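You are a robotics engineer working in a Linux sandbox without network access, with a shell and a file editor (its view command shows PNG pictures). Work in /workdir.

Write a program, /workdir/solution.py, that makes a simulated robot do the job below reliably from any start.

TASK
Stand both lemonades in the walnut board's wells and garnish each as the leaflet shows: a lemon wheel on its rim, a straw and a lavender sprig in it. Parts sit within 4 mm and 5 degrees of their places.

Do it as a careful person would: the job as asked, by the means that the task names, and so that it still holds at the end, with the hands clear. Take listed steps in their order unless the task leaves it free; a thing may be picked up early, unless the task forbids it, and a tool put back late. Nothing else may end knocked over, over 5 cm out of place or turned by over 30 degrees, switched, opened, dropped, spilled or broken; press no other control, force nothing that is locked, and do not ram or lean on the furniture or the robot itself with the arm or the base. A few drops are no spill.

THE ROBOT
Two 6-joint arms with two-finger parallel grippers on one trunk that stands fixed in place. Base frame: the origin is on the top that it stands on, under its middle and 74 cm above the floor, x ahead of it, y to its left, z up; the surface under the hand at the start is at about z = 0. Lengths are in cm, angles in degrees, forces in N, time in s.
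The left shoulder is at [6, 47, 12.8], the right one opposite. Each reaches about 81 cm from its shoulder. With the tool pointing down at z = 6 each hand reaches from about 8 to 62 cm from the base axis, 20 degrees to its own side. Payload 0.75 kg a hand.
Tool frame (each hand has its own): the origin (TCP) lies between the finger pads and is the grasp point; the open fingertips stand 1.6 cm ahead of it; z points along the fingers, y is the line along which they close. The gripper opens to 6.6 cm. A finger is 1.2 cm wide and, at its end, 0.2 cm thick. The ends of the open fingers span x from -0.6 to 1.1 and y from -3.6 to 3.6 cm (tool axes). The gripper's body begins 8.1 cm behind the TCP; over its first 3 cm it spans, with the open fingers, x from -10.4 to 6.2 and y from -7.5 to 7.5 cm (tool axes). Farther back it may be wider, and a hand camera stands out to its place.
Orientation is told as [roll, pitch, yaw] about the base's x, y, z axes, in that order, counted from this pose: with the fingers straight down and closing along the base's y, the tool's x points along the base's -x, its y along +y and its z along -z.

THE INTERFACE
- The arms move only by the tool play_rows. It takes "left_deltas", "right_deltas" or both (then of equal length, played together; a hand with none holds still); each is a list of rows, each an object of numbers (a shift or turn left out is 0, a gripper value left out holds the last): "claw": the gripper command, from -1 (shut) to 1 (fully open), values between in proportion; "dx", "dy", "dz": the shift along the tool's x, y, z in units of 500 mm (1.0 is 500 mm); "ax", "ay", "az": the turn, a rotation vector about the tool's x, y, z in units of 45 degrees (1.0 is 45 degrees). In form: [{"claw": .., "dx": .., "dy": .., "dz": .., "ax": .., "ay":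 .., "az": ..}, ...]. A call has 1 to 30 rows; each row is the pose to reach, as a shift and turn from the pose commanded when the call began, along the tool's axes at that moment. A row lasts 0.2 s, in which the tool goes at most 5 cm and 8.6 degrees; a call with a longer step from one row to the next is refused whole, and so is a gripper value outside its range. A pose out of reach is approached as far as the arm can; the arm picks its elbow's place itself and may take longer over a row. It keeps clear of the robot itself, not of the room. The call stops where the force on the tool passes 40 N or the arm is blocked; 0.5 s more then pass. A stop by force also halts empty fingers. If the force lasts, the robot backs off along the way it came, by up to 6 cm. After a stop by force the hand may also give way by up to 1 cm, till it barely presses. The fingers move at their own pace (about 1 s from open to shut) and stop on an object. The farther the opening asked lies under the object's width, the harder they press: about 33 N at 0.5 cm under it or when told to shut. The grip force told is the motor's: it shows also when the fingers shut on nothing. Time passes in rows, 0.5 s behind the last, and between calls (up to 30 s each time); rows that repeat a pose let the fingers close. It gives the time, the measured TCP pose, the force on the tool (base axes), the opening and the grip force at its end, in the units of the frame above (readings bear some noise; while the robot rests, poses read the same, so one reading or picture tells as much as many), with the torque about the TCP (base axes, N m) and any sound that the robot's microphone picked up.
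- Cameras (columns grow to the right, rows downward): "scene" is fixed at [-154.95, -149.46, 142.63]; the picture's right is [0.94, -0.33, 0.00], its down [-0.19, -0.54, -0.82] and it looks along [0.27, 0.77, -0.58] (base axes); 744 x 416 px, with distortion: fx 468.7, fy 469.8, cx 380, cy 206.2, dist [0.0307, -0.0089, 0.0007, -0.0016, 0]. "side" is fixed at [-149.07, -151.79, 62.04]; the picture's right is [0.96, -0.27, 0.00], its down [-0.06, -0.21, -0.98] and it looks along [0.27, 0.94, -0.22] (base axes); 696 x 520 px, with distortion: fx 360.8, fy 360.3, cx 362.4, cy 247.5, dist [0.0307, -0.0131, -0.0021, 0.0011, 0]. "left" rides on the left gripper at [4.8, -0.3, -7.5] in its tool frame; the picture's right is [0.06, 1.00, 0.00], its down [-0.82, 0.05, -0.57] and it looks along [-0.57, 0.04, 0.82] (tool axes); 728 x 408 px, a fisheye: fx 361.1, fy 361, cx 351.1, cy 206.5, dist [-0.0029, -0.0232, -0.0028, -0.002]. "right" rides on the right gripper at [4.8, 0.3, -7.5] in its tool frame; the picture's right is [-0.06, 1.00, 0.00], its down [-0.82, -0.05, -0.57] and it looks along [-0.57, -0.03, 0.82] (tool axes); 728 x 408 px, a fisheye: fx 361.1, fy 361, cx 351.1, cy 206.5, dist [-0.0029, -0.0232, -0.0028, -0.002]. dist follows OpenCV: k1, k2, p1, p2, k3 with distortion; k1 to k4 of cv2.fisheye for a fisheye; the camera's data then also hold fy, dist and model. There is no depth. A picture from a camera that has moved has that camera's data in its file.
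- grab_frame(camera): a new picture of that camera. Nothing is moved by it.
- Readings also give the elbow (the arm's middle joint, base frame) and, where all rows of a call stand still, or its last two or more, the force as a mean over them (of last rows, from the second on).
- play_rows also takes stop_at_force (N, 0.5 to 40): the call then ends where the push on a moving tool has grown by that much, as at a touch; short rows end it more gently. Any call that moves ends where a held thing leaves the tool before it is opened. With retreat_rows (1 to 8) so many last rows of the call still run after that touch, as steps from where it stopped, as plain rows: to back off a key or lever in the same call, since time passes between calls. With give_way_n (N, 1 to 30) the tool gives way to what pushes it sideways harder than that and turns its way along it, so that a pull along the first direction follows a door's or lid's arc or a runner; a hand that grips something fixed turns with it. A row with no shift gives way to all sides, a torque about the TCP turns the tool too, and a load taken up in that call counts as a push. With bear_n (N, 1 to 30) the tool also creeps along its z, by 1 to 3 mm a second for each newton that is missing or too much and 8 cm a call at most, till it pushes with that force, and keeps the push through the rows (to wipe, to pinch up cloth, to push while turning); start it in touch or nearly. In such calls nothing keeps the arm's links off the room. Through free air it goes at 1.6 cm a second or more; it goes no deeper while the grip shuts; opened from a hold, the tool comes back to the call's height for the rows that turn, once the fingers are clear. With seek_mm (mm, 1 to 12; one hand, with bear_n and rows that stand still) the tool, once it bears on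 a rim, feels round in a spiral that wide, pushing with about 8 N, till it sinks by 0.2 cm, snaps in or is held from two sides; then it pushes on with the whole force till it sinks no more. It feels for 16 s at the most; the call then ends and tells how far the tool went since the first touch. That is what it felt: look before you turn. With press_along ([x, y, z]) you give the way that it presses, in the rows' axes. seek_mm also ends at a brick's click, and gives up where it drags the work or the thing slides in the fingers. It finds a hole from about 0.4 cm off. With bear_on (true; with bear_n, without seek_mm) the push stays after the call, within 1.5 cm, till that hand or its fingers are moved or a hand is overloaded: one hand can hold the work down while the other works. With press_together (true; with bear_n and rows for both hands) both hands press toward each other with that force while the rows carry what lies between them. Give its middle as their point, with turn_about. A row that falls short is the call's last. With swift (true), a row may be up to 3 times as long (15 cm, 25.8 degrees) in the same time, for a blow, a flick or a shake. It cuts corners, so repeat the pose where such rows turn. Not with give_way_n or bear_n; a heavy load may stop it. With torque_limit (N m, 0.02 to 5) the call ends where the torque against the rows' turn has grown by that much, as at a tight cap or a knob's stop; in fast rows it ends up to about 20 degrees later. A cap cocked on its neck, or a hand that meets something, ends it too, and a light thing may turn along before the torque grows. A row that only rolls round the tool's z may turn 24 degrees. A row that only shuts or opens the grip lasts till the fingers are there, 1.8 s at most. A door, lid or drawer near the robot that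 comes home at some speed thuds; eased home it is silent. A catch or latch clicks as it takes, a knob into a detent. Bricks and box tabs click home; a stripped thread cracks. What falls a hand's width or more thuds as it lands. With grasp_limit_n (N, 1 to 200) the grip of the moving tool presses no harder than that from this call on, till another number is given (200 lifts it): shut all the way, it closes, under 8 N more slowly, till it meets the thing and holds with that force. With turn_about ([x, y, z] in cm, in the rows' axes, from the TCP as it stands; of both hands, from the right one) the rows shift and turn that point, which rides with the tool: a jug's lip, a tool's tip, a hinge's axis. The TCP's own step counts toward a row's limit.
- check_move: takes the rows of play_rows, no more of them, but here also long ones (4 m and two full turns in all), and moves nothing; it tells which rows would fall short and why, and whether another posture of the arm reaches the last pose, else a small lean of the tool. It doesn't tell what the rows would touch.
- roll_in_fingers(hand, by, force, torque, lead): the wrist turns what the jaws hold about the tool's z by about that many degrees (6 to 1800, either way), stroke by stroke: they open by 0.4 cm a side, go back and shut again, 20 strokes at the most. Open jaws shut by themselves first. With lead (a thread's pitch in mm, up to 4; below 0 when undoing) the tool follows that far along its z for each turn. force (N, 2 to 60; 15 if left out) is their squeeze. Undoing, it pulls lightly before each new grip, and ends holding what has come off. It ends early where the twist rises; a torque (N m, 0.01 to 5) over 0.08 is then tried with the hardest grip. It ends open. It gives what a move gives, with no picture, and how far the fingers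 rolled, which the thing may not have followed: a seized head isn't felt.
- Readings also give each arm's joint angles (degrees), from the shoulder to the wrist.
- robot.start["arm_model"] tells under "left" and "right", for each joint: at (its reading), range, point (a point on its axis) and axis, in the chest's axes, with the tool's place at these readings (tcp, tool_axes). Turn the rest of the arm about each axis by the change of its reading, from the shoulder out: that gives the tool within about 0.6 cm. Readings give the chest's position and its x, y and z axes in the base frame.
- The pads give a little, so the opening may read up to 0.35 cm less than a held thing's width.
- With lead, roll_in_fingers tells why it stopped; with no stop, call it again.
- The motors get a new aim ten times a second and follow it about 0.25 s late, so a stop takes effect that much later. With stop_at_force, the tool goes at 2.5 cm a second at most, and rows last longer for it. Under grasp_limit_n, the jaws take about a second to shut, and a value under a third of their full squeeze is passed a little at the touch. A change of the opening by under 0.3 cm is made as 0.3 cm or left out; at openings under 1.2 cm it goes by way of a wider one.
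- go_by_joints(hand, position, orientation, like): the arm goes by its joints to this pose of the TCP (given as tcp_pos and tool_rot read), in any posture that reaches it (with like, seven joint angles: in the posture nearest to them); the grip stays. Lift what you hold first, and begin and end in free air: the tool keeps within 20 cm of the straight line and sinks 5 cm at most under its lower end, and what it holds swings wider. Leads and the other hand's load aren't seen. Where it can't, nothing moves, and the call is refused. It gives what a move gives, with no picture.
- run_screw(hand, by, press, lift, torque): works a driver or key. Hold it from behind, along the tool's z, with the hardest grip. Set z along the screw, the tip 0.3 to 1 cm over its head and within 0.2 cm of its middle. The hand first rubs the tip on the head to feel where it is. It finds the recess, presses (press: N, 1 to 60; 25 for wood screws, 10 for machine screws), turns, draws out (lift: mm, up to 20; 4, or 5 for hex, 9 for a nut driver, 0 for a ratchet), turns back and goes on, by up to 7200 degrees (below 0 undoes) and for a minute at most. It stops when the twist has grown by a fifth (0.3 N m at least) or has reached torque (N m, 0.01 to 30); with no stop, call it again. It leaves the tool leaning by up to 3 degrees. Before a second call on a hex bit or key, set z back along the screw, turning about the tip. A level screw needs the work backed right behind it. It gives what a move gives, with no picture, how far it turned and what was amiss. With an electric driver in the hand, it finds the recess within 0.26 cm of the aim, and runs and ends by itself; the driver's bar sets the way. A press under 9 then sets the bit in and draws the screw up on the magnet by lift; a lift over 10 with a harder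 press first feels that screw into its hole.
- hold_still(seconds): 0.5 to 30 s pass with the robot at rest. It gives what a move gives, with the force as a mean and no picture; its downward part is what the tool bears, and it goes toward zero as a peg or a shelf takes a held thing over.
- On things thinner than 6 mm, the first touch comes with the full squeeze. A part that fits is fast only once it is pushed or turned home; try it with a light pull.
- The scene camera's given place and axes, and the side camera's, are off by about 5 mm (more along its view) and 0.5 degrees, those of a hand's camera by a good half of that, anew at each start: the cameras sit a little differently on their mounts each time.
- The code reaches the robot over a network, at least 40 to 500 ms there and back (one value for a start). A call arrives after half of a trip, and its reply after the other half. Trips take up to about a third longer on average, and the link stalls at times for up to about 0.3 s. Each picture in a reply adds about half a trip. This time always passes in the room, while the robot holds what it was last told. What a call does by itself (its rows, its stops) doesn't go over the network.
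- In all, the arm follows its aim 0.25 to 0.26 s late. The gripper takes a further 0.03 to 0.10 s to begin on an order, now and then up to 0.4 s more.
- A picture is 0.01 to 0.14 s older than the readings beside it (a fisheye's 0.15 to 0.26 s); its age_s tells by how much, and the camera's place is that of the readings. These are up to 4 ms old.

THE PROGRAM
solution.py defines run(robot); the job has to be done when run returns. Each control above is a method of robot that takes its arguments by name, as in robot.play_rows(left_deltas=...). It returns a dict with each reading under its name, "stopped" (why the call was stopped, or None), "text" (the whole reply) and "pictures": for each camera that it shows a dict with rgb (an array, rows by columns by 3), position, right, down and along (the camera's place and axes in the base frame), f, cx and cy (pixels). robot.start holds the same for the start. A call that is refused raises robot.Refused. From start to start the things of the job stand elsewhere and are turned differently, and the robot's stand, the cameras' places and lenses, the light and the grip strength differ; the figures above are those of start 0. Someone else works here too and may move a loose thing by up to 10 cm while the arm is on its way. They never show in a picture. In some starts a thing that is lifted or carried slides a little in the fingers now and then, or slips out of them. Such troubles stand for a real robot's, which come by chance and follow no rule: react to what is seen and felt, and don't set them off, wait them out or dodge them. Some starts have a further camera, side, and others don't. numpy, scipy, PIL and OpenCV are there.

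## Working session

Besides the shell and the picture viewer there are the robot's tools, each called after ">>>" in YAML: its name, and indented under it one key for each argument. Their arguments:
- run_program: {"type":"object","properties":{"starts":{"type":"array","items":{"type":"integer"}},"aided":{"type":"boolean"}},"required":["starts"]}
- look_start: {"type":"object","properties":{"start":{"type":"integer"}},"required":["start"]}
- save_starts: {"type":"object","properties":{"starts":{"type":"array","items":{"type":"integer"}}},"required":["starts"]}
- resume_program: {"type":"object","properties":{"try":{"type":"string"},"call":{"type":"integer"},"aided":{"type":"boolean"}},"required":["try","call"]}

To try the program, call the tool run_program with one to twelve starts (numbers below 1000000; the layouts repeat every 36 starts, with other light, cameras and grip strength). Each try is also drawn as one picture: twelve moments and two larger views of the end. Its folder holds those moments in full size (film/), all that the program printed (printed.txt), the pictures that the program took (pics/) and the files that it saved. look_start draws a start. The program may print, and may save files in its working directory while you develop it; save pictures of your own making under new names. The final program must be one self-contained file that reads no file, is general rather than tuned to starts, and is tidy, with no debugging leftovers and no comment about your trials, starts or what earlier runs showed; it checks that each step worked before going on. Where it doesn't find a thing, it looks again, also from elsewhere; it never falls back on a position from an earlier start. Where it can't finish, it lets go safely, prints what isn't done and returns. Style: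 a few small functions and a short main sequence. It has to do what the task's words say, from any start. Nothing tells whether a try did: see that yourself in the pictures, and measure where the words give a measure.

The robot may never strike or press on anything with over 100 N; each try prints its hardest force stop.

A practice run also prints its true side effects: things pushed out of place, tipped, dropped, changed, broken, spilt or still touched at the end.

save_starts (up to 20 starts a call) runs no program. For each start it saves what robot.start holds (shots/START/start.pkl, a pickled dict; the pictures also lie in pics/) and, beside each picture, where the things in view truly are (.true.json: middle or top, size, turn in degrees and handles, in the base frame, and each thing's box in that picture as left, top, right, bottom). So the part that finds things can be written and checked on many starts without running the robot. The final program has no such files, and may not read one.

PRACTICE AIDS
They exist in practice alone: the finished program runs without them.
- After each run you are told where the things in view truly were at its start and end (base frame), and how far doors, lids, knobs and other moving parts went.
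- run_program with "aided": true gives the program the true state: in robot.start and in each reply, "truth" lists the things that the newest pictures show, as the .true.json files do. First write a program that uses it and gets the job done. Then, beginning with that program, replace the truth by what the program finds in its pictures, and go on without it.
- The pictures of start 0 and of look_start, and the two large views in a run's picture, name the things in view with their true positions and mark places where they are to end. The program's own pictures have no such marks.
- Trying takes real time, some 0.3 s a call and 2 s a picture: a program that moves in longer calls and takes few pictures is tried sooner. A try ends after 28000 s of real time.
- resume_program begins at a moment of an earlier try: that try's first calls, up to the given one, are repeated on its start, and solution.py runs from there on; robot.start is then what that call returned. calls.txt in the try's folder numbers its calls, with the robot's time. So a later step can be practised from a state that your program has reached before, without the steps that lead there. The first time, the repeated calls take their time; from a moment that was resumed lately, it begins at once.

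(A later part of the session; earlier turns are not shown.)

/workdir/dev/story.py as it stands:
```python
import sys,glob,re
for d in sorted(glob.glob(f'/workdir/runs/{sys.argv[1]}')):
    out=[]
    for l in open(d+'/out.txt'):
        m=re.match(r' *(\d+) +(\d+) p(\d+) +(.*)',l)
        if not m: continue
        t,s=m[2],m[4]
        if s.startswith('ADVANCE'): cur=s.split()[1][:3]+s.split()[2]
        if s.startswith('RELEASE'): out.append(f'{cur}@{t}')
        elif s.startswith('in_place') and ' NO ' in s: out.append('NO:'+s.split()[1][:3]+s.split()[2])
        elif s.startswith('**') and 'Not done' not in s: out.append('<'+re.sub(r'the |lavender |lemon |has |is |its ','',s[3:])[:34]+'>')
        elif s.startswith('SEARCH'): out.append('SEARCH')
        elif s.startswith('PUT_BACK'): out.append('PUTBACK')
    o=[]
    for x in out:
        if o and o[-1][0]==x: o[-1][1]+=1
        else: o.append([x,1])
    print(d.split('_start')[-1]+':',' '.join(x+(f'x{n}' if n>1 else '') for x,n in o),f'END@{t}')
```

>>> run_program:
  starts: [1,15,31,8,26,20,32,34,7,19,30,5]
  aided: true

```text
start 1: the program ran to its end; ended at 2100 s after 1199 calls; force stops 0; side effects: gn sprig2 is still touched; picture: runs/045_start1/film.png
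truly, at the start (base frame, cm): walnut serving board middle [15.5, -6.9, 0.9], turned -90.0 degrees; slim lemonade glass middle [7.0, 14.1, 7.5], turned -61.0 degrees; slit lemon wheel middle [7.3, -26.2, 3.2], turned -4.0 degrees; copper straw middle [23.4, -28.9, 10.6], turned -108.0 degrees; cut lavender sprig middle [27.2, 5.2, 11.2], turned -105.0 degrees; slim lemonade glass middle [7.8, 25.9, 7.5], turned -58.0 degrees; slit lemon wheel middle [6.9, -31.8, 3.2], turned -4.0 degrees; copper straw middle [21.7, -34.2, 10.6], turned -108.0 degrees; cut lavender sprig middle [33.3, 17.7, 11.2], turned -90.0 degrees; bamboo straw holder middle [22.6, -31.5, 2.5], turned -108.0 degrees; leaflet middle [44.4, -11.8, 13.3], turned -98.0 degrees; steel garnish dish middle [10.4, -29.2, 1.8], turned -94.0 degrees; white bud vase middle [32.2, 20.0, 3.5], turned -88.0 degrees
truly, at the end (base frame, cm): walnut serving board middle [15.5, -6.8, 0.9], turned -90.0 degrees; slim lemonade glass middle [15.4, -0.9, 8.3], turned -62.0 degrees; slit lemon wheel middle [15.5, 1.9, 15.4], turned 89.0 degrees; copper straw middle [16.2, -12.0, 12.0], turned -92.0 degrees; cut lavender sprig middle [15.0, -12.2, 13.5], turned -173.0 degrees; slim lemonade glass middle [15.5, -12.9, 8.3], turned -43.0 degrees; slit lemon wheel middle [15.6, -15.6, 15.4], turned 91.0 degrees; copper straw middle [16.1, -1.3, 12.0], turned -88.0 degrees; cut lavender sprig middle [14.8, -6.9, 14.3], turned -78.0 degrees; white bud vase middle [27.2, 7.8, 3.5], turned -104.0 degrees; leaflet middle [44.4, -11.8, 13.3], turned -98.0 degrees; white bud vase middle [32.2, 20.0, 3.5], turned -88.0 degrees; steel garnish dish middle [10.4, -29.2, 1.8], turned -94.0 degrees; bamboo straw holder middle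 [22.6, -31.5, 2.5], turned -108.0 degrees
CRASH "hold_still", seconds=0.5))
              ~~~~~~~~~^^^^^^^^^^^^^^^^^^^^^^^^^^^
  File "solution.py", line 713, in call
    return getattr(self.robot, control)(**arguments)
           ~~~~~~~~~~~~~~~~~~~~~~~~~~~~^^^^^^^^^^^^^
  File "solution.py", line 1680, in call
    if CTX['t'] > LIMIT: raise RuntimeError('time cap')
                         ^^^^^^^^^^^^^^^^^^^^^^^^^^^^^^
RuntimeError: time cap

start 15: the program ran to its end; ended at 1883 s after 1064 calls; force stops 0; side effects: none; picture: runs/045_start15/film.png
truly, at the start (base frame, cm): walnut serving board middle [16.4, -4.0, 0.9], turned -78.0 degrees; slim lemonade glass middle [-2.9, 16.0, 7.5], turned -58.0 degrees; slit lemon wheel middle [-0.7, -28.0, 3.2], turned 30.0 degrees; copper straw middle [18.1, -30.7, 10.6], turned -86.0 degrees; cut lavender sprig middle [8.7, 19.2, 11.2], turned -125.0 degrees; slim lemonade glass middle [9.8, 33.2, 7.5], turned -86.0 degrees; slit lemon wheel middle [2.1, -32.8, 3.2], turned 30.0 degrees; copper straw middle [18.6, -36.3, 10.6], turned -86.0 degrees; cut lavender sprig middle [25.4, 17.8, 11.2], turned -102.0 degrees; bamboo straw holder middle [18.4, -33.5, 2.5], turned -86.0 degrees; white bud vase middle [24.9, 20.3, 3.5], turned -100.0 degrees; white bud vase middle [9.6, 21.6, 3.5], turned -124.0 degrees; steel garnish dish middle [3.6, -28.7, 1.8], turned -60.0 degrees
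truly, at the end (base frame, cm): walnut serving board middle [16.4, -4.0, 0.9], turned -78.0 degrees; slim lemonade glass middle [17.7, -9.9, 8.3], turned -32.0 degrees; slit lemon wheel middle [18.3, -12.6, 15.4], turned 102.0 degrees; copper straw middle [16.1, 1.4, 12.0], turned 4.0 degrees; cut lavender sprig middle [14.6, 1.4, 13.5], turned -68.0 degrees; slim lemonade glass middle [15.3, 1.8, 8.3], turned 147.0 degrees; slit lemon wheel middle [14.8, 4.5, 15.4], turned -78.0 degrees; copper straw middle [18.3, -9.2, 12.0], turned 1.0 degrees; cut lavender sprig middle [16.8, -9.2, 13.5], turned -75.0 degrees; bamboo straw holder middle [18.4, -33.5, 2.5], turned -86.0 degrees; white bud vase middle [9.6, 21.6, 3.5], turned -123.0 degrees; white bud vase middle [24.9, 20.3, 3.5], turned -100.0 degrees; steel garnish dish middle [3.6, -28.7, 1.8], turned -59.0 degrees

start 31: the program ran to its end; ended at 2033 s after 1203 calls; force stops 0; side effects: gn wheel1 broken; picture: runs/045_start31/film.png
truly, at the start (base frame, cm): walnut serving board middle [21.2, -9.5, 0.9], turned -101.0 degrees; slim lemonade glass middle [7.9, 12.9, 7.5], turned -107.0 degrees; slit lemon wheel middle [1.4, -25.6, 3.2], turned 12.0 degrees; copper straw middle [35.7, -32.8, 10.6], turned -122.0 degrees; cut lavender sprig middle [20.9, 12.2, 11.2], turned -78.0 degrees; slim lemonade glass middle [0.9, 21.7, 7.5], turned -79.0 degrees; slit lemon wheel middle [2.5, -31.1, 3.2], turned 12.0 degrees; copper straw middle [32.7, -37.6, 10.6], turned -122.0 degrees; cut lavender sprig middle [22.4, 23.6, 11.2], turned -80.0 degrees; leaflet middle [44.0, 1.3, 13.3], turned -97.0 degrees; bamboo straw holder middle [34.2, -35.2, 2.5], turned -122.0 degrees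; white bud vase middle [19.7, 14.5, 3.5], turned -76.0 degrees; white bud vase middle [20.9, 25.7, 3.5], turned -78.0 degrees; steel garnish dish middle [5.2, -27.7, 1.8], turned -78.0 degrees
truly, at the end (base frame, cm): walnut serving board middle [21.2, -9.5, 0.9], turned -101.0 degrees; slim lemonade glass middle [22.4, -3.6, 8.3], turned -87.0 degrees; slit lemon wheel middle [22.6, -0.8, 15.4], turned -99.0 degrees; copper straw middle [20.9, -14.8, 12.0], turned -82.0 degrees; cut lavender sprig middle [19.5, -14.7, 13.5], turned -60.0 degrees; slim lemonade glass middle [20.0, -15.4, 8.3], turned -44.0 degrees; slit lemon wheel middle [19.4, -18.1, 15.4], turned -99.0 degrees; copper straw middle [22.8, -4.5, 12.0], turned -64.0 degrees; cut lavender sprig middle [21.3, -3.9, 13.5], turned -54.0 degrees; bamboo straw holder middle [34.2, -35.2, 2.5], turned -122.0 degrees; leaflet middle [44.0, 1.3, 13.3], turned -97.0 degrees; steel garnish dish middle [5.3, -27.7, 1.8], turned -79.0 degrees; white bud vase middle [19.7, 14.5, 3.5], turned -76.0 degrees; white bud vase middle [20.9, 25.7, 3.5], turned -78.0 degrees

start 8: the program ran to its end; ended at 2051 s after 1100 calls; force stops 0; side effects: gn sprig1 broken; picture: runs/045_start8/film.png
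truly, at the start (base frame, cm): walnut serving board middle [23.8, 0.3, 0.9], turned -67.0 degrees; slim lemonade glass middle [0.2, 19.8, 7.5], turned -96.0 degrees; slit lemon wheel middle [9.9, -24.8, 3.2], turned -30.0 degrees; copper straw middle [28.0, -19.5, 10.6], turned -118.0 degrees; cut lavender sprig middle [27.7, 19.5, 11.2], turned -91.0 degrees; slim lemonade glass middle [9.9, 24.4, 7.5], turned -85.0 degrees; slit lemon wheel middle [7.1, -29.6, 3.2], turned -30.0 degrees; copper straw middle [25.3, -24.4, 10.6], turned -118.0 degrees; cut lavender sprig middle [15.9, 31.7, 11.2], turned -108.0 degrees; leaflet middle [47.2, 5.1, 13.3], turned -93.0 degrees; bamboo straw holder middle [26.7, -22.0, 2.5], turned -118.0 degrees; white bud vase middle [27.1, 22.0, 3.5], turned -90.0 degrees; steel garnish dish middle [11.4, -28.9, 1.8], turned -120.0 degrees; white bud vase middle [15.5, 34.3, 3.5], turned -106.0 degrees
truly, at the end (base frame, cm): walnut serving board middle [23.8, 0.3, 0.9], turned -67.0 degrees; slim lemonade glass middle [26.2, -5.4, 8.3], turned -26.0 degrees; slit lemon wheel middle [20.5, 8.4, 15.4], turned -67.0 degrees; copper straw middle [26.8, -4.5, 12.0], turned -101.0 degrees; cut lavender sprig middle [25.6, -5.1, 13.5], turned -21.0 degrees; slim lemonade glass middle [21.6, 5.9, 8.3], turned -109.0 degrees; slit lemon wheel middle [27.2, -7.9, 15.4], turned -70.0 degrees; copper straw middle [22.5, 5.8, 12.0], turned -95.0 degrees; cut lavender sprig middle [21.1, 5.3, 13.5], turned -61.0 degrees; bamboo straw holder middle [26.7, -22.0, 2.5], turned -118.0 degrees; white bud vase middle [15.5, 34.3, 3.5], turned -106.0 degrees; white bud vase middle [27.1, 22.0, 3.5], turned -90.0 degrees; steel garnish dish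 middle [11.5, -28.9, 1.8], turned -120.0 degrees; leaflet middle [47.2, 5.1, 13.3], turned -93.0 degrees

start 26: the program ran to its end; ended at 2101 s after 1263 calls; force stops 0; side effects: gn sprig1 is still touched; picture: runs/045_start26/film.png
truly, at the start (base frame, cm): walnut serving board middle [24.1, -0.6, 0.9], turned -60.0 degrees; slim lemonade glass middle [5.6, 20.5, 7.5], turned -103.0 degrees; slit lemon wheel middle [6.8, -23.1, 3.2], turned 12.0 degrees; copper straw middle [33.1, -21.2, 10.6], turned -114.0 degrees; cut lavender sprig middle [20.3, 20.7, 11.2], turned -82.0 degrees; slim lemonade glass middle [10.8, 30.9, 7.5], turned -82.0 degrees; slit lemon wheel middle [8.0, -28.6, 3.2], turned 12.0 degrees; copper straw middle [30.8, -26.4, 10.6], turned -114.0 degrees; cut lavender sprig middle [29.7, 21.7, 11.2], turned -94.0 degrees; bamboo straw holder middle [32.0, -23.8, 2.5], turned -114.0 degrees; white bud vase middle [28.8, 24.1, 3.5], turned -92.0 degrees; leaflet middle [50.5, -7.2, 13.3], turned -93.0 degrees; white bud vase middle [19.3, 23.1, 3.5], turned -81.0 degrees; steel garnish dish middle [10.6, -25.2, 1.8], turned -78.0 degrees
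truly, at the end (base frame, cm): walnut serving board middle [24.1, -0.6, 0.9], turned -60.0 degrees; slim lemonade glass middle [27.2, -5.8, 8.3], turned -76.0 degrees; slit lemon wheel middle [19.6, 6.8, 15.4], turned 114.0 degrees; copper straw middle [27.6, -4.9, 12.0], turned -92.0 degrees; cut lavender sprig middle [26.5, -25.0, 22.2], turned -94.0 degrees; slim lemonade glass middle [21.1, 4.5, 8.3], turned -100.0 degrees; slit lemon wheel middle [28.6, -8.1, 15.4], turned -60.0 degrees; copper straw middle [22.9, 4.2, 12.0], turned -54.0 degrees; cut lavender sprig middle [26.4, -5.6, 13.5], turned -57.0 degrees; white bud vase middle [19.3, 23.1, 3.5], turned -81.0 degrees; white bud vase middle [28.8, 24.1, 3.5], turned -92.0 degrees; bamboo straw holder middle [32.0, -23.8, 2.5], turned -114.0 degrees; leaflet middle [50.5, -7.2, 13.3], turned -93.0 degrees; steel garnish dish middle [10.7, -25.2, 1.8], turned -77.0 degrees
CRASH "hold_still", seconds=0.5))
              ~~~~~~~~~^^^^^^^^^^^^^^^^^^^^^^^^^^^
  File "solution.py", line 713, in call
    return getattr(self.robot, control)(**arguments)
           ~~~~~~~~~~~~~~~~~~~~~~~~~~~~^^^^^^^^^^^^^
  File "solution.py", line 1680, in call
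    if CTX['t'] > LIMIT: raise RuntimeError('time cap')
                         ^^^^^^^^^^^^^^^^^^^^^^^^^^^^^^
RuntimeError: time cap

start 20: the program ran to its end; ended at 2065 s after 1241 calls; force stops 0; side effects: gn sprig2 broken; picture: runs/045_start20/film.png
truly, at the start (base frame, cm): walnut serving board middle [14.0, -3.1, 0.9], turned -86.0 degrees; slim lemonade glass middle [-2.8, 14.1, 7.5], turned -98.0 degrees; slit lemon wheel middle [-0.1, -23.3, 3.2], turned -5.0 degrees; copper straw middle [14.8, -22.3, 10.6], turned -86.0 degrees; cut lavender sprig middle [24.4, 9.1, 11.2], turned -95.0 degrees; slim lemonade glass middle [9.4, 19.6, 7.5], turned -100.0 degrees; slit lemon wheel middle [-0.6, -28.9, 3.2], turned -5.0 degrees; copper straw middle [15.1, -27.8, 10.6], turned -86.0 degrees; cut lavender sprig middle [20.7, 26.3, 11.2], turned -128.0 degrees; leaflet middle [42.7, -8.4, 13.3], turned -81.0 degrees; white bud vase middle [24.0, 11.6, 3.5], turned -94.0 degrees; bamboo straw holder middle [14.9, -25.1, 2.5], turned -86.0 degrees; white bud vase middle [21.3, 28.8, 3.5], turned -126.0 degrees; steel garnish dish middle [3.0, -26.4, 1.8], turned -95.0 degrees
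truly, at the end (base frame, cm): walnut serving board middle [14.0, -3.2, 0.9], turned -86.0 degrees; slim lemonade glass middle [13.7, 2.8, 8.3], turned -66.0 degrees; slit lemon wheel middle [13.6, 5.4, 15.4], turned -86.0 degrees; copper straw middle [15.1, -8.3, 12.0], turned -89.0 degrees; cut lavender sprig middle [22.4, -7.6, 1.6], turned -127.0 degrees; slim lemonade glass middle [14.5, -9.1, 8.3], turned -93.0 degrees; slit lemon wheel middle [14.9, -11.8, 15.4], turned -86.0 degrees; copper straw middle [14.5, 2.4, 12.0], turned -89.0 degrees; cut lavender sprig middle [13.2, 2.3, 13.5], turned -82.0 degrees; bamboo straw holder middle [14.9, -25.1, 2.5], turned -86.0 degrees; white bud vase middle [24.0, 11.6, 3.5], turned -94.0 degrees; steel garnish dish middle [3.1, -26.4, 1.8], turned -95.0 degrees; leaflet middle [42.7, -8.4, 13.3], turned -81.0 degrees

start 32: the program ran to its end; ended at 2015 s after 1271 calls; force stops 0; side effects: none; picture: runs/045_start32/film.png
truly, at the start (base frame, cm): walnut serving board middle [16.8, 0.1, 0.9], turned -108.0 degrees; slim lemonade glass middle [8.6, 24.7, 7.5], turned -103.0 degrees; slit lemon wheel middle [4.1, -23.8, 3.2], turned 27.0 degrees; copper straw middle [23.2, -19.1, 10.6], turned -55.0 degrees; cut lavender sprig middle [30.6, 19.3, 11.2], turned -86.0 degrees; slim lemonade glass middle [15.0, 34.8, 7.5], turned -80.0 degrees; slit lemon wheel middle [6.7, -28.8, 3.2], turned 27.0 degrees; copper straw middle [26.4, -23.7, 10.6], turned -55.0 degrees; cut lavender sprig middle [23.8, 25.0, 11.2], turned -102.0 degrees; leaflet middle [47.6, 8.2, 13.3], turned -81.0 degrees; bamboo straw holder middle [24.8, -21.4, 2.5], turned -55.0 degrees; white bud vase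 middle [29.8, 21.7, 3.5], turned -85.0 degrees; white bud vase middle [23.2, 27.5, 3.5], turned -100.0 degrees; steel garnish dish middle [8.4, -24.7, 1.8], turned -63.0 degrees
truly, at the end (base frame, cm): walnut serving board middle [16.8, 0.1, 0.9], turned -108.0 degrees; slim lemonade glass middle [15.0, -5.9, 8.3], turned -83.0 degrees; slit lemon wheel middle [19.6, 8.4, 15.4], turned -109.0 degrees; copper straw middle [15.9, -5.5, 12.0], turned -42.0 degrees; cut lavender sprig middle [14.5, -5.1, 13.5], turned -64.0 degrees; slim lemonade glass middle [18.8, 5.8, 8.3], turned 28.0 degrees; slit lemon wheel middle [14.2, -8.5, 15.4], turned -107.0 degrees; copper straw middle [19.1, 5.1, 12.0], turned -36.0 degrees; cut lavender sprig middle [17.9, 5.6, 13.5], turned -53.0 degrees; leaflet middle [47.6, 8.2, 13.3], turned -81.0 degrees; white bud vase middle [29.8, 21.7, 3.5], turned -85.0 degrees; white bud vase middle [23.2, 27.5, 3.5], turned -100.0 degrees; bamboo straw holder middle [24.8, -21.4, 2.5], turned -55.0 degrees; steel garnish dish middle [8.4, -24.7, 1.8], turned -64.0 degrees

start 34: the program ran to its end; ended at 2071 s after 1202 calls; force stops 0; side effects: none; picture: runs/045_start34/film.png
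truly, at the start (base frame, cm): walnut serving board middle [21.8, 0.8, 0.9], turned -92.0 degrees; slim lemonade glass middle [4.3, 12.4, 7.5], turned -83.0 degrees; slit lemon wheel middle [3.9, -24.2, 3.2], turned 23.0 degrees; copper straw middle [24.6, -25.4, 10.6], turned -124.0 degrees; cut lavender sprig middle [16.1, 21.2, 11.2], turned -70.0 degrees; slim lemonade glass middle [18.8, 36.1, 7.5], turned -57.0 degrees; slit lemon wheel middle [6.1, -29.3, 3.2], turned 23.0 degrees; copper straw middle [21.5, -30.1, 10.6], turned -124.0 degrees; cut lavender sprig middle [28.1, 33.9, 11.2], turned -120.0 degrees; bamboo straw holder middle [23.1, -27.7, 2.5], turned -124.0 degrees; leaflet middle [50.1, 8.0, 13.3], turned -85.0 degrees; white bud vase middle [14.7, 23.3, 3.5], turned -69.0 degrees; white bud vase middle [28.3, 36.4, 3.5], turned -118.0 degrees; steel garnish dish middle [8.1, -25.4, 1.8], turned -67.0 degrees
truly, at the end (base frame, cm): walnut serving board middle [21.8, 0.8, 0.9], turned -92.0 degrees; slim lemonade glass middle [21.8, -5.3, 8.3], turned -44.0 degrees; slit lemon wheel middle [21.7, -8.1, 15.4], turned 87.0 degrees; copper straw middle [22.5, -4.8, 12.0], turned -96.0 degrees; cut lavender sprig middle [21.2, -4.9, 13.5], turned -60.0 degrees; slim lemonade glass middle [21.9, 6.6, 8.3], turned -100.0 degrees; slit lemon wheel middle [21.8, 9.4, 15.4], turned -90.0 degrees; copper straw middle [22.7, 6.1, 12.0], turned -66.0 degrees; cut lavender sprig middle [23.2, 5.4, 13.2], turned -74.0 degrees; white bud vase middle [28.3, 36.4, 3.5], turned -118.0 degrees; bamboo straw holder middle [23.1, -27.7, 2.5], turned -124.0 degrees; white bud vase middle [14.6, 23.3, 3.5], turned -69.0 degrees; steel garnish dish middle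 [8.1, -25.4, 1.8], turned -66.0 degrees

start 7: the program ran to its end; ended at 2101 s after 1261 calls; force stops 0; side effects: none; picture: runs/045_start7/film.png
truly, at the start (base frame, cm): walnut serving board middle [16.0, 1.9, 0.9], turned -77.0 degrees; slim lemonade glass middle [2.0, 10.3, 7.5], turned -110.0 degrees; slit lemon wheel middle [14.5, -26.0, 3.2], turned 17.0 degrees; copper straw middle [38.9, -18.8, 10.6], turned -91.0 degrees; cut lavender sprig middle [34.3, 7.5, 11.2], turned -97.0 degrees; slim lemonade glass middle [14.0, 22.7, 7.5], turned -75.0 degrees; slit lemon wheel middle [16.2, -31.3, 3.2], turned 17.0 degrees; copper straw middle [38.8, -24.4, 10.6], turned -91.0 degrees; cut lavender sprig middle [24.8, 24.9, 11.2], turned -124.0 degrees; white bud vase middle [34.0, 10.0, 3.5], turned -96.0 degrees; leaflet middle [50.3, 7.6, 13.3], turned -85.0 degrees; bamboo straw holder middle [38.8, -21.6, 2.5], turned -91.0 degrees; steel garnish dish middle [18.6, -27.7, 1.8], turned -73.0 degrees; white bud vase middle [25.2, 27.4, 3.5], turned -122.0 degrees
truly, at the end (base frame, cm): walnut serving board middle [16.0, 1.9, 0.9], turned -77.0 degrees; slim lemonade glass middle [14.4, 7.6, 8.3], turned -98.0 degrees; slit lemon wheel middle [18.1, -6.6, 15.4], turned 103.0 degrees; copper straw middle [17.8, -3.3, 12.0], turned -16.0 degrees; cut lavender sprig middle [16.5, -3.7, 13.5], turned -65.0 degrees; slim lemonade glass middle [17.4, -4.0, 8.3], turned -73.0 degrees; slit lemon wheel middle [13.8, 10.2, 15.4], turned -80.0 degrees; copper straw middle [15.1, 7.4, 12.0], turned -21.0 degrees; cut lavender sprig middle [13.9, 7.0, 13.5], turned -65.0 degrees; white bud vase middle [34.0, 10.0, 3.5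], turned -96.0 degrees; white bud vase middle [25.2, 27.4, 3.5], turned -122.0 degrees; steel garnish dish middle [18.7, -27.7, 1.8], turned -73.0 degrees; leaflet middle [50.3, 7.6, 13.3], turned -85.0 degrees; bamboo straw holder middle [38.8, -21.6, 2.5], turned -91.0 degrees
CRASH               ~~~~~~~~~^^^^^^^^^^^^^^^^^^^^^^^^^^^^^^^^^^^^^^^^^^^^^^^^^^^^^^^
  File "solution.py", line 713, in call
    return getattr(self.robot, control)(**arguments)
           ~~~~~~~~~~~~~~~~~~~~~~~~~~~~^^^^^^^^^^^^^
  File "solution.py", line 1680, in call
    if CTX['t'] > LIMIT: raise RuntimeError('time cap')
                         ^^^^^^^^^^^^^^^^^^^^^^^^^^^^^^
RuntimeError: time cap

start 19: the program ran to its end; ended at 2015 s after 1046 calls; force stops 0; side effects: none; picture: runs/045_start19/film.png
truly, at the start (base frame, cm): walnut serving board middle [15.2, 1.0, 0.9], turned -78.0 degrees; slim lemonade glass middle [10.3, 20.0, 7.5], turned -84.0 degrees; slit lemon wheel middle [9.9, -22.2, 3.2], turned 3.0 degrees; copper straw middle [31.9, -20.9, 10.6], turned -124.0 degrees; cut lavender sprig middle [30.3, 12.6, 11.2], turned -73.0 degrees; slim lemonade glass middle [8.1, 29.7, 7.5], turned -120.0 degrees; slit lemon wheel middle [10.1, -27.8, 3.2], turned 3.0 degrees; copper straw middle [28.7, -25.5, 10.6], turned -124.0 degrees; cut lavender sprig middle [27.1, 26.6, 11.2], turned -85.0 degrees; white bud vase middle [28.9, 14.7, 3.5], turned -72.0 degrees; bamboo straw holder middle [30.3, -23.2, 2.5], turned -124.0 degrees; leaflet middle [48.3, 12.8, 13.3], turned -80.0 degrees; white bud vase middle [25.8, 28.8, 3.5], turned -83.0 degrees; steel garnish dish middle [13.3, -24.8, 1.8], turned -87.0 degrees
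truly, at the end (base frame, cm): walnut serving board middle [15.2, 1.0, 0.9], turned -78.0 degrees; slim lemonade glass middle [16.4, -5.1, 8.3], turned -56.0 degrees; slit lemon wheel middle [16.9, -7.7, 15.4], turned 101.0 degrees; copper straw middle [17.0, -4.3, 12.0], turned -94.0 degrees; cut lavender sprig middle [13.6, 6.2, 13.5], turned -34.0 degrees; slim lemonade glass middle [13.9, 6.7, 8.3], turned -112.0 degrees; slit lemon wheel middle [13.3, 9.4, 15.4], turned -79.0 degrees; copper straw middle [14.7, 6.4, 12.0], turned -75.0 degrees; cut lavender sprig middle [15.5, -4.4, 13.5], turned -65.0 degrees; white bud vase middle [25.8, 28.8, 3.5], turned -83.0 degrees; steel garnish dish middle [13.3, -24.8, 1.8], turned -87.0 degrees; bamboo straw holder middle [30.3, -23.2, 2.5], turned -124.0 degrees; white bud vase middle [28.9, 14.7, 3.5], turned -72.0 degrees

start 30: the program ran to its end; ended at 2101 s after 1354 calls; force stops 0; side effects: gn wheel1 broken; gn sprig1 is still touched; picture: runs/045_start30/film.png
truly, at the start (base frame, cm): walnut serving board middle [21.5, -1.9, 0.9], turned -77.0 degrees; slim lemonade glass middle [3.1, 10.6, 7.5], turned -122.0 degrees; slit lemon wheel middle [1.9, -21.8, 3.2], turned 7.0 degrees; copper straw middle [26.4, -21.7, 10.6], turned -99.0 degrees; cut lavender sprig middle [22.3, 22.3, 11.2], turned -88.0 degrees; slim lemonade glass middle [2.6, 20.7, 7.5], turned -112.0 degrees; slit lemon wheel middle [2.5, -27.4, 3.2], turned 7.0 degrees; copper straw middle [25.5, -27.2, 10.6], turned -99.0 degrees; cut lavender sprig middle [34.7, 30.6, 11.2], turned -71.0 degrees; leaflet middle [45.5, -9.9, 13.3], turned -83.0 degrees; bamboo straw holder middle [26.0, -24.4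, 2.5], turned -99.0 degrees; white bud vase middle [21.5, 24.8, 3.5], turned -87.0 degrees; white bud vase middle [32.9, 32.5, 3.5], turned -69.0 degrees; steel garnish dish middle [5.5, -24.2, 1.8], turned -83.0 degrees
truly, at the end (base frame, cm): walnut serving board middle [21.5, -1.9, 0.9], turned -77.0 degrees; slim lemonade glass middle [20.2, 3.9, 8.3], turned -95.0 degrees; slit lemon wheel middle [19.4, 6.5, 15.4], turned -87.0 degrees; copper straw middle [23.4, -6.8, 12.0], turned -87.0 degrees; cut lavender sprig middle [26.3, 24.5, 21.8], turned -4.0 degrees; slim lemonade glass middle [22.8, -7.8, 8.3], turned -78.0 degrees; slit lemon wheel middle [23.5, -10.4, 15.4], turned -77.0 degrees; copper straw middle [21.3, 2.4, 12.0], turned -106.0 degrees; cut lavender sprig middle [22.2, -7.4, 13.5], turned -70.0 degrees; leaflet middle [45.5, -9.9, 13.3], turned -83.0 degrees; white bud vase middle [21.5, 24.8, 3.5], turned -87.0 degrees; white bud vase middle [32.9, 32.5, 3.5], turned -69.0 degrees; bamboo straw holder middle [26.0, -24.4, 2.5], turned -99.0 degrees; steel garnish dish middle [5.5, -24.2, 1.8], turned -83.0 degrees
CRASH  **self.rows(poses)))
              ~~~~~~~~~^^^^^^^^^^^^^^^^^^^^^^^^^^^^^^^^^
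  File "solution.py", line 713, in call
    return getattr(self.robot, control)(**arguments)
           ~~~~~~~~~~~~~~~~~~~~~~~~~~~~^^^^^^^^^^^^^
  File "solution.py", line 1680, in call
    if CTX['t'] > LIMIT: raise RuntimeError('time cap')
                         ^^^^^^^^^^^^^^^^^^^^^^^^^^^^^^
RuntimeError: time cap

start 5: the program ran to its end; ended at 1992 s after 1195 calls; force stops 0; side effects: none; picture: runs/045_start5/film.png
truly, at the start (base frame, cm): walnut serving board middle [19.0, -1.5, 0.9], turned -74.0 degrees; slim lemonade glass middle [15.9, 17.1, 7.5], turned -84.0 degrees; slit lemon wheel middle [5.9, -21.8, 3.2], turned 5.0 degrees; copper straw middle [25.4, -20.8, 10.6], turned -117.0 degrees; cut lavender sprig middle [35.0, 20.7, 11.2], turned -93.0 degrees; slim lemonade glass middle [1.3, 22.1, 7.5], turned -53.0 degrees; slit lemon wheel middle [6.3, -27.4, 3.2], turned 5.0 degrees; copper straw middle [22.9, -25.8, 10.6], turned -117.0 degrees; cut lavender sprig middle [16.8, 27.2, 11.2], turned -103.0 degrees; leaflet middle [44.5, -9.0, 13.3], turned -94.0 degrees; bamboo straw holder middle [24.1, -23.3, 2.5], turned -117.0 degrees; white bud vase middle [34.5, 23.2, 3.5], turned -92.0 degrees; steel garnish dish middle [9.4, -24.3, 1.8], turned -85.0 degrees; white bud vase middle [16.2, 29.7, 3.5], turned -101.0 degrees
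truly, at the end (base frame, cm): walnut serving board middle [19.0, -1.5, 0.9], turned -74.0 degrees; slim lemonade glass middle [17.3, 4.2, 8.3], turned -176.0 degrees; slit lemon wheel middle [16.8, 6.8, 15.4], turned 104.0 degrees; copper straw middle [21.4, -6.5, 12.0], turned -95.0 degrees; cut lavender sprig middle [16.9, 3.5, 13.5], turned -68.0 degrees; slim lemonade glass middle [20.7, -7.4, 8.3], turned -10.0 degrees; slit lemon wheel middle [21.5, -9.9, 15.4], turned 106.0 degrees; copper straw middle [18.2, 4.1, 12.0], turned -78.0 degrees; cut lavender sprig middle [20.1, -6.9, 13.5], turned -62.0 degrees; white bud vase middle [34.5, 23.2, 3.5], turned -92.0 degrees; white bud vase middle [16.2, 29.7, 3.5], turned -101.0 degrees; leaflet middle [44.5, -9.0, 13.3], turned -94.0 degrees; bamboo straw holder middle [24.1, -23.3, 2.5], turned -117.0 degrees; steel garnish dish middle [9.4, -24.3, 1.8], turned -85.0 degrees
```

```bash
cd /workdir; sed -i "s/        elif s.startswith('SEARCH')/        elif s.startswith('BALANCE'): out.append('b'+s.split('moved ')[1].split()[0])\n        elif s.startswith('JOB END'): out.append('JOBEND')\n        elif s.startswith('SEARCH')/" dev/story.py; python3 dev/story.py '045_*' | sed -E 's/Gla1@[0-9]+ Gla0@[0-9]+ //'; for k in Wheel Sprig; do echo $k; for f in runs/045_start*/out.txt; do echo -n "$f" | sed 's/.*start//; s/.out.txt/: /'; awk -v k=$k '/ADVANCE/{cur=$5} /grip 0 /{ if(cur==k) printf "%s/%s ", $NF, $(NF-2)}' $f; echo; done; done
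```

```text
1: Whe0@671 Whe1@834 <straw not where it was> SEARCH Str0@1085 Str1@1246 b0.00 Spr1@1425 NO:Str1 NO:Spr1 NO:Str1 NO:Spr1 NO:Str1 b-0.01 Spr1@1691 NO:Str1x3 b-0.00 Spr1@1968 END@2100
15: Whe0@772 Whe1@919 Str0@1081 Str1@1257 b0.02 Spr1@1445 <fingers have missed sprig> SEARCH <fingers have missed sprig> SEARCH b-0.01 Spr0@1784 JOBEND END@1883
19: Gla1@402 <glass slipped out of fingers> SEARCH Gla0@653 Whe0@832 Whe1@1004 Str0@1195 Str1@1397 b-0.04 Spr1@1596 <fingers have missed sprig> SEARCH b0.18 b-0.01 Spr0@1896 JOBEND END@2014
20: Whe0@617 Whe1@770 Str0@935 Str1@1106 b-0.01 Spr1@1263 NO:Spr1 b0.00 Spr0@1461 JOBEND b0.00 Spr1@1746 <sprig slipped out of fingers> NO:Spr1x2 <sprig slipped out of fingers> SEARCH END@2065
26: Whe0@664 Whe1@819 Str0@974 Str1@1152 b0.00 Spr1@1335 b-0.18 <sprig slipped out of fingers> NO:Str0 NO:Spr0 NO:Str0 NO:Spr0 NO:Str0x2 Str0@1802 b0.00 Spr0@1940 NO:Str0 NO:Spr0 NO:Str0 NO:Spr0 NO:Str0x2 END@2101
30: Whe0@564 Whe1@712 Str0@858 Str1@1030 <sprig slipped out of fingers> SEARCH b-0.01 Spr1@1261 <fingers have missed sprig> SEARCH b-0.18 <sprig slipped out of fingers> NO:Str0 NO:Spr0 NO:Str0 NO:Spr0 NO:Str0x2 Str0@1779 b-0.01 Spr0@1903 NO:Str0 NO:Spr0 NO:Str0 NO:Spr0 NO:Str0x2 END@2101
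31: Whe0@660 Whe1@816 Str0@1007 NO:Str0x2 Str0@1205 Str1@1360 b-0.01 Spr1@1534 b0.00 Spr0@1713 JOBEND b0.01 Spr0@1998 END@2033
32: Whe0@632 Whe1@769 Str0@922 Str1@1070 b-0.01 Spr1@1225 NO:Spr1 <sprig turned in fingers> b0.00 Spr0@1518 JOBEND b-0.00 Spr0@1775 b-0.02 Spr0@1981 END@2015
34: Whe0@675 Whe1@828 Str0@998 Str1@1172 b-0.02 Spr1@1340 <sprig slipped out of fingers> SEARCH b0.01 Spr0@1583 NO:Spr1x2 <left arm was stopped: stopped in r> <sprig slipped out of fingers> NO:Spr1x2 b0.02 Spr1@2030 JOBEND END@2070
5: Whe0@619 Whe1@770 Str0@928 Str1@1093 b-0.02 Spr1@1264 NO:Str1 b-0.01 Spr0@1472 JOBEND b0.00 Spr1@1764 b0.01 Spr0@1961 END@1992
7: NO:Whe0 <wheel did not go into place> Whe0@771 Whe1@920 Str0@1093 Str1@1259 b-0.18 <sprig slipped out of fingers> NO:Str1 NO:Spr1 NO:Str1 NO:Spr1 NO:Str1x2 Str1@1765 b0.00 Spr1@1916 END@2101
8: Whe0@712 Whe1@884 Str0@1062 Str1@1261 <fingers have missed sprig> SEARCH b-0.01 Spr1@1518 b-0.01 Spr0@1726 JOBEND b-0.01 Spr1@2041 END@2051
Wheel
1: 4.6/0.54 5.6/0.48 
15: 5.8/0.48 6.0/0.62 
19: 5.5/0.54 6.9/0.65 
20: 5.5/0.51 7.2/0.47 
26: 6.9/0.45 6.7/0.47 
30: 32.4/0.25 6.8/0.43 
31: 32.9/0.25 3.7/0.42 
32: 8.5/0.63 7.6/0.63 
34: 7.4/0.49 5.6/0.48 
5: 5.5/0.51 6.8/0.51 
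7: 4.2/0.46 6.5/0.46 
8: 5.4/0.44 4.8/0.44 
Sprig
1: 18.8/0.82 4.7/0.95 
15: 2.9/0.92 0.0/1.24 0.1/1.23 22.0/0.82 
19: 4.0/0.94 0.0/1.24 9.5/0.89 7.5/0.85 
20: 4.5/0.94 4.0/0.97 7.6/0.86 27.5/0.82 4.1/1.01 
26: 2.9/0.93 3.7/0.97 0.0/0.8 
30: 2.6/0.94 4.0/0.97 0.2/1.22 12.0/0.86 0.1/0.76 
31: 6.3/0.87 1.8/1.09 27.5/0.84 
32: 5.8/0.98 8.3/0.94 5.6/0.98 21.7/0.84 
34: 5.2/0.87 14.0/0.85 6.9/0.87 4.8/1.0 8.6/0.87 
5: 31.1/0.82 4.7/0.97 7.9/0.86 10.3/0.86 
7: 8.2/0.85 0.1/0.83 3.8/0.99 
8: 0.0/1.41 24.8/0.78 2.2/1.07 4.0/0.96 
```

```bash
cd /workdir; python3 dev/t_rel.py '045_*'
```

```text
 1 c818  w1 l hd -58 p61 N 0.0 z13.1 b 0.00 | al 0.73 ac  0.01 r 1.20 | e -2.08  1.53 | t15->15 mv  0.0  0.0 z13.1| st t0>0  0.0  0.0 
 1 c971  w1 r hd   1 p46 N 0.1 z13.5 b 0.00 | al 0.67 ac -0.01 r 0.99 | e -0.03  0.09 | t2-> 2 mv  0.0  0.0 z13.5| st t0>0  0.0  0.0 OK
 1 c1129 w1 r hd   9 p46 N 0.0 z13.5 b 0.00 | al 0.66 ac -0.03 r 1.10 | e -0.16  0.04 | t2-> 2 mv  0.0  0.0 z13.5| st t0>0  0.0  0.0 OK
15 c818  w1 l hd -41 p61 N 0.1 z13.5 b 0.00 | al 0.68 ac  0.07 r 1.11 | e  0.10 -0.18 | t4-> 4 mv  0.0  0.0 z13.5| st t0>0  0.0  0.0 OK
15 c1013 w0 l hd -31 p47 N 0.1 z13.5 b 0.00 | al 0.65 ac  0.02 r 1.03 | e  0.18 -0.18 | t4-> 4 mv  0.0  0.0 z13.5| st t0>0  0.0  0.0 OK
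19 c834  w1 l hd -34 p55 N 0.0 z13.5 b 0.00 | al 0.63 ac  0.03 r 1.17 | e  0.07 -0.12 | t3-> 3 mv  0.0  0.0 z13.5| st t0>0  0.0  0.0 OK
19 c994  w0 l hd -32 p46 N 0.0 z13.5 b 0.00 | al 0.73 ac -0.03 r 1.02 | e -0.22 -0.16 | t1-> 1 mv  0.0  0.0 z13.5| st t0>0  0.0  0.0 OK
20 c771  w1 l hd -49 p54 N 0.0 z13.5 b 0.00 | al 0.53 ac -0.05 r 1.17 | e -0.04  0.11 | t2-> 2 mv  0.0  0.0 z13.5| st t0>0  0.0  0.0 OK
20 c886  w0 l hd -32 p47 N 0.0 z13.5 b 0.00 | al 0.81 ac  0.04 r 1.11 | e -0.15 -0.07 | t3-> 3 mv  0.0  0.0 z13.5| st t0>0  0.0  0.0 OK
20 c1046 w1 r hd   3 p49 N 0.1 z13.5 b 0.00 | al 0.47 ac -0.01 r 1.06 | e -0.04  0.07 | t1-> 1 mv  0.0  0.0 z13.5| st t0>0  0.0  0.0 OK
26 c797  w1 l hd -41 p61 N 0.0 z13.5 b 0.00 | al 0.75 ac -0.00 r 1.15 | e -0.08  0.01 | t3-> 3 mv  0.0  0.0 z13.5| st t0>0  0.0  0.0 OK
26 c1159 w0 r hd   3 p62 N 0.1 z13.2 b 0.00 | al 0.18 ac -0.07 r 1.11 | e -1.54 -0.80 | t14->14 mv  0.0  0.0 z13.2| st t6>6  0.0  0.0 
30 c824  w1 l hd -39 p61 N 0.0 z13.5 b 0.00 | al 0.64 ac -0.01 r 0.99 | e  0.07  0.16 | t2-> 2 mv  0.0  0.0 z13.5| st t0>0  0.0  0.0 OK
30 c1229 w0 r hd  18 p55 N 0.0 z13.2 b 0.00 | al 0.55 ac -0.03 r 1.06 | e -1.89 -1.39 | t14->14 mv  0.0  0.0 z13.2| st t5>5  0.0  0.0 
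31 c915  w1 l hd -44 p60 N 0.0 z13.5 b 0.00 | al 0.80 ac -0.02 r 1.08 | e -0.01  0.00 | t3-> 3 mv  0.0  0.0 z13.5| st t0>0  0.0  0.0 OK
31 c1022 w0 l hd -14 p60 N 0.1 z13.5 b 0.00 | al 0.70 ac -0.02 r 1.20 | e -0.20 -0.12 | t2-> 2 mv  0.0  0.0 z13.5| st t0>0  0.0  0.0 OK
31 c1185 w0 l hd -13 p62 N 0.1 z13.5 b 0.00 | al 0.57 ac  0.08 r 1.18 | e  0.19 -0.18 | t4-> 4 mv  0.0  0.0 z13.5| st t0>0  0.0  0.0 OK
32 c783  w1 l hd -20 p47 N 0.0 z13.5 b 0.00 | al 0.88 ac  0.03 r 1.12 | e -0.03  0.00 | t3-> 3 mv  0.0  0.0 z13.5| st t0>0  0.0  0.0 OK
32 c969  w0 l hd  -6 p57 N 0.2 z13.5 b 0.00 | al 0.38 ac  0.01 r 1.13 | e  0.14 -0.40 | t3-> 3 mv  0.0  0.0 z13.5| st t0>0  0.0  0.0 OK
32 c1125 w0 l hd  -6 p52 N 0.2 z13.5 b 0.00 | al 0.52 ac -0.02 r 1.14 | e -0.05 -0.29 | t2-> 2 mv  0.0  0.0 z13.5| st t0>0  0.0  0.0 OK
32 c1253 w0 l hd -11 p55 N 0.0 z13.5 b 0.00 | al 0.43 ac  0.01 r 1.03 | e  0.07 -0.23 | t2-> 2 mv  0.0  0.0 z13.5| st t0>0  0.0  0.0 OK
34 c783  w1 l hd -21 p53 N 0.0 z13.5 b 0.00 | al 0.71 ac  0.01 r 1.04 | e -0.13 -0.03 | t2-> 2 mv  0.0  0.0 z13.5| st t0>0  0.0  0.0 OK
34 c930  w0 l hd  -7 p54 N 0.2 z13.5 b 0.00 | al 0.79 ac -0.04 r 1.04 | e  0.02 -0.12 | t3-> 3 mv  0.0  0.0 z13.5| st t0>0  0.0  0.0 OK
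34 c1181 w1 r hd  12 p55 N 0.0 z13.5 b 0.00 | al 0.59 ac -0.01 r 1.01 | e  0.03  0.18 | t2-> 2 mv  0.0  0.0 z13.5| st t0>0  0.0  0.0 OK
 5 c773  w1 l hd -40 p54 N 0.1 z13.5 b 0.00 | al 0.81 ac  0.09 r 1.02 | e -0.03  0.00 | t3-> 3 mv  0.0  0.0 z13.5| st t0>0  0.0  0.0 OK
 5 c891  w0 l hd -29 p54 N 0.0 z13.5 b 0.00 | al 0.80 ac  0.04 r 1.03 | e  0.03  0.04 | t2-> 2 mv  0.0  0.0 z13.5| st t0>0  0.0  0.0 OK
 5 c1056 w1 r hd   3 p53 N 0.0 z13.5 b 0.00 | al 0.97 ac -0.01 r 1.07 | e -0.12 -0.03 | t3-> 3 mv  0.0  0.0 z13.5| st t0>0  0.0  0.0 OK
 5 c1177 w0 r hd  -4 p53 N 0.2 z13.5 b 0.00 | al 0.83 ac -0.07 r 1.07 | e  0.01 -0.05 | t3-> 3 mv  0.0  0.0 z13.5| st t0>0  0.0  0.0 OK
 7 c1160 w1 r hd   7 p46 N 0.0 z13.5 b 0.00 | al 0.59 ac -0.10 r 1.01 | e  0.10  0.04 | t2-> 2 mv  0.0  0.0 z13.5| st t0>0  0.0  0.0 OK
 8 c834  w1 l hd -34 p61 N 0.0 z13.5 b 0.00 | al 0.73 ac -0.04 r 1.16 | e -0.10 -0.01 | t3-> 3 mv  0.0  0.0 z13.5| st t0>0  0.0  0.0 OK
 8 c935  w0 l hd -29 p52 N 0.0 z13.5 b 0.00 | al 0.90 ac -0.00 r 1.21 | e -0.12 -0.19 | t4-> 4 mv  0.0  0.0 z13.5| st t0>0  0.0  0.0 OK
[-0.19 -0.07] [0.55 0.42]
```

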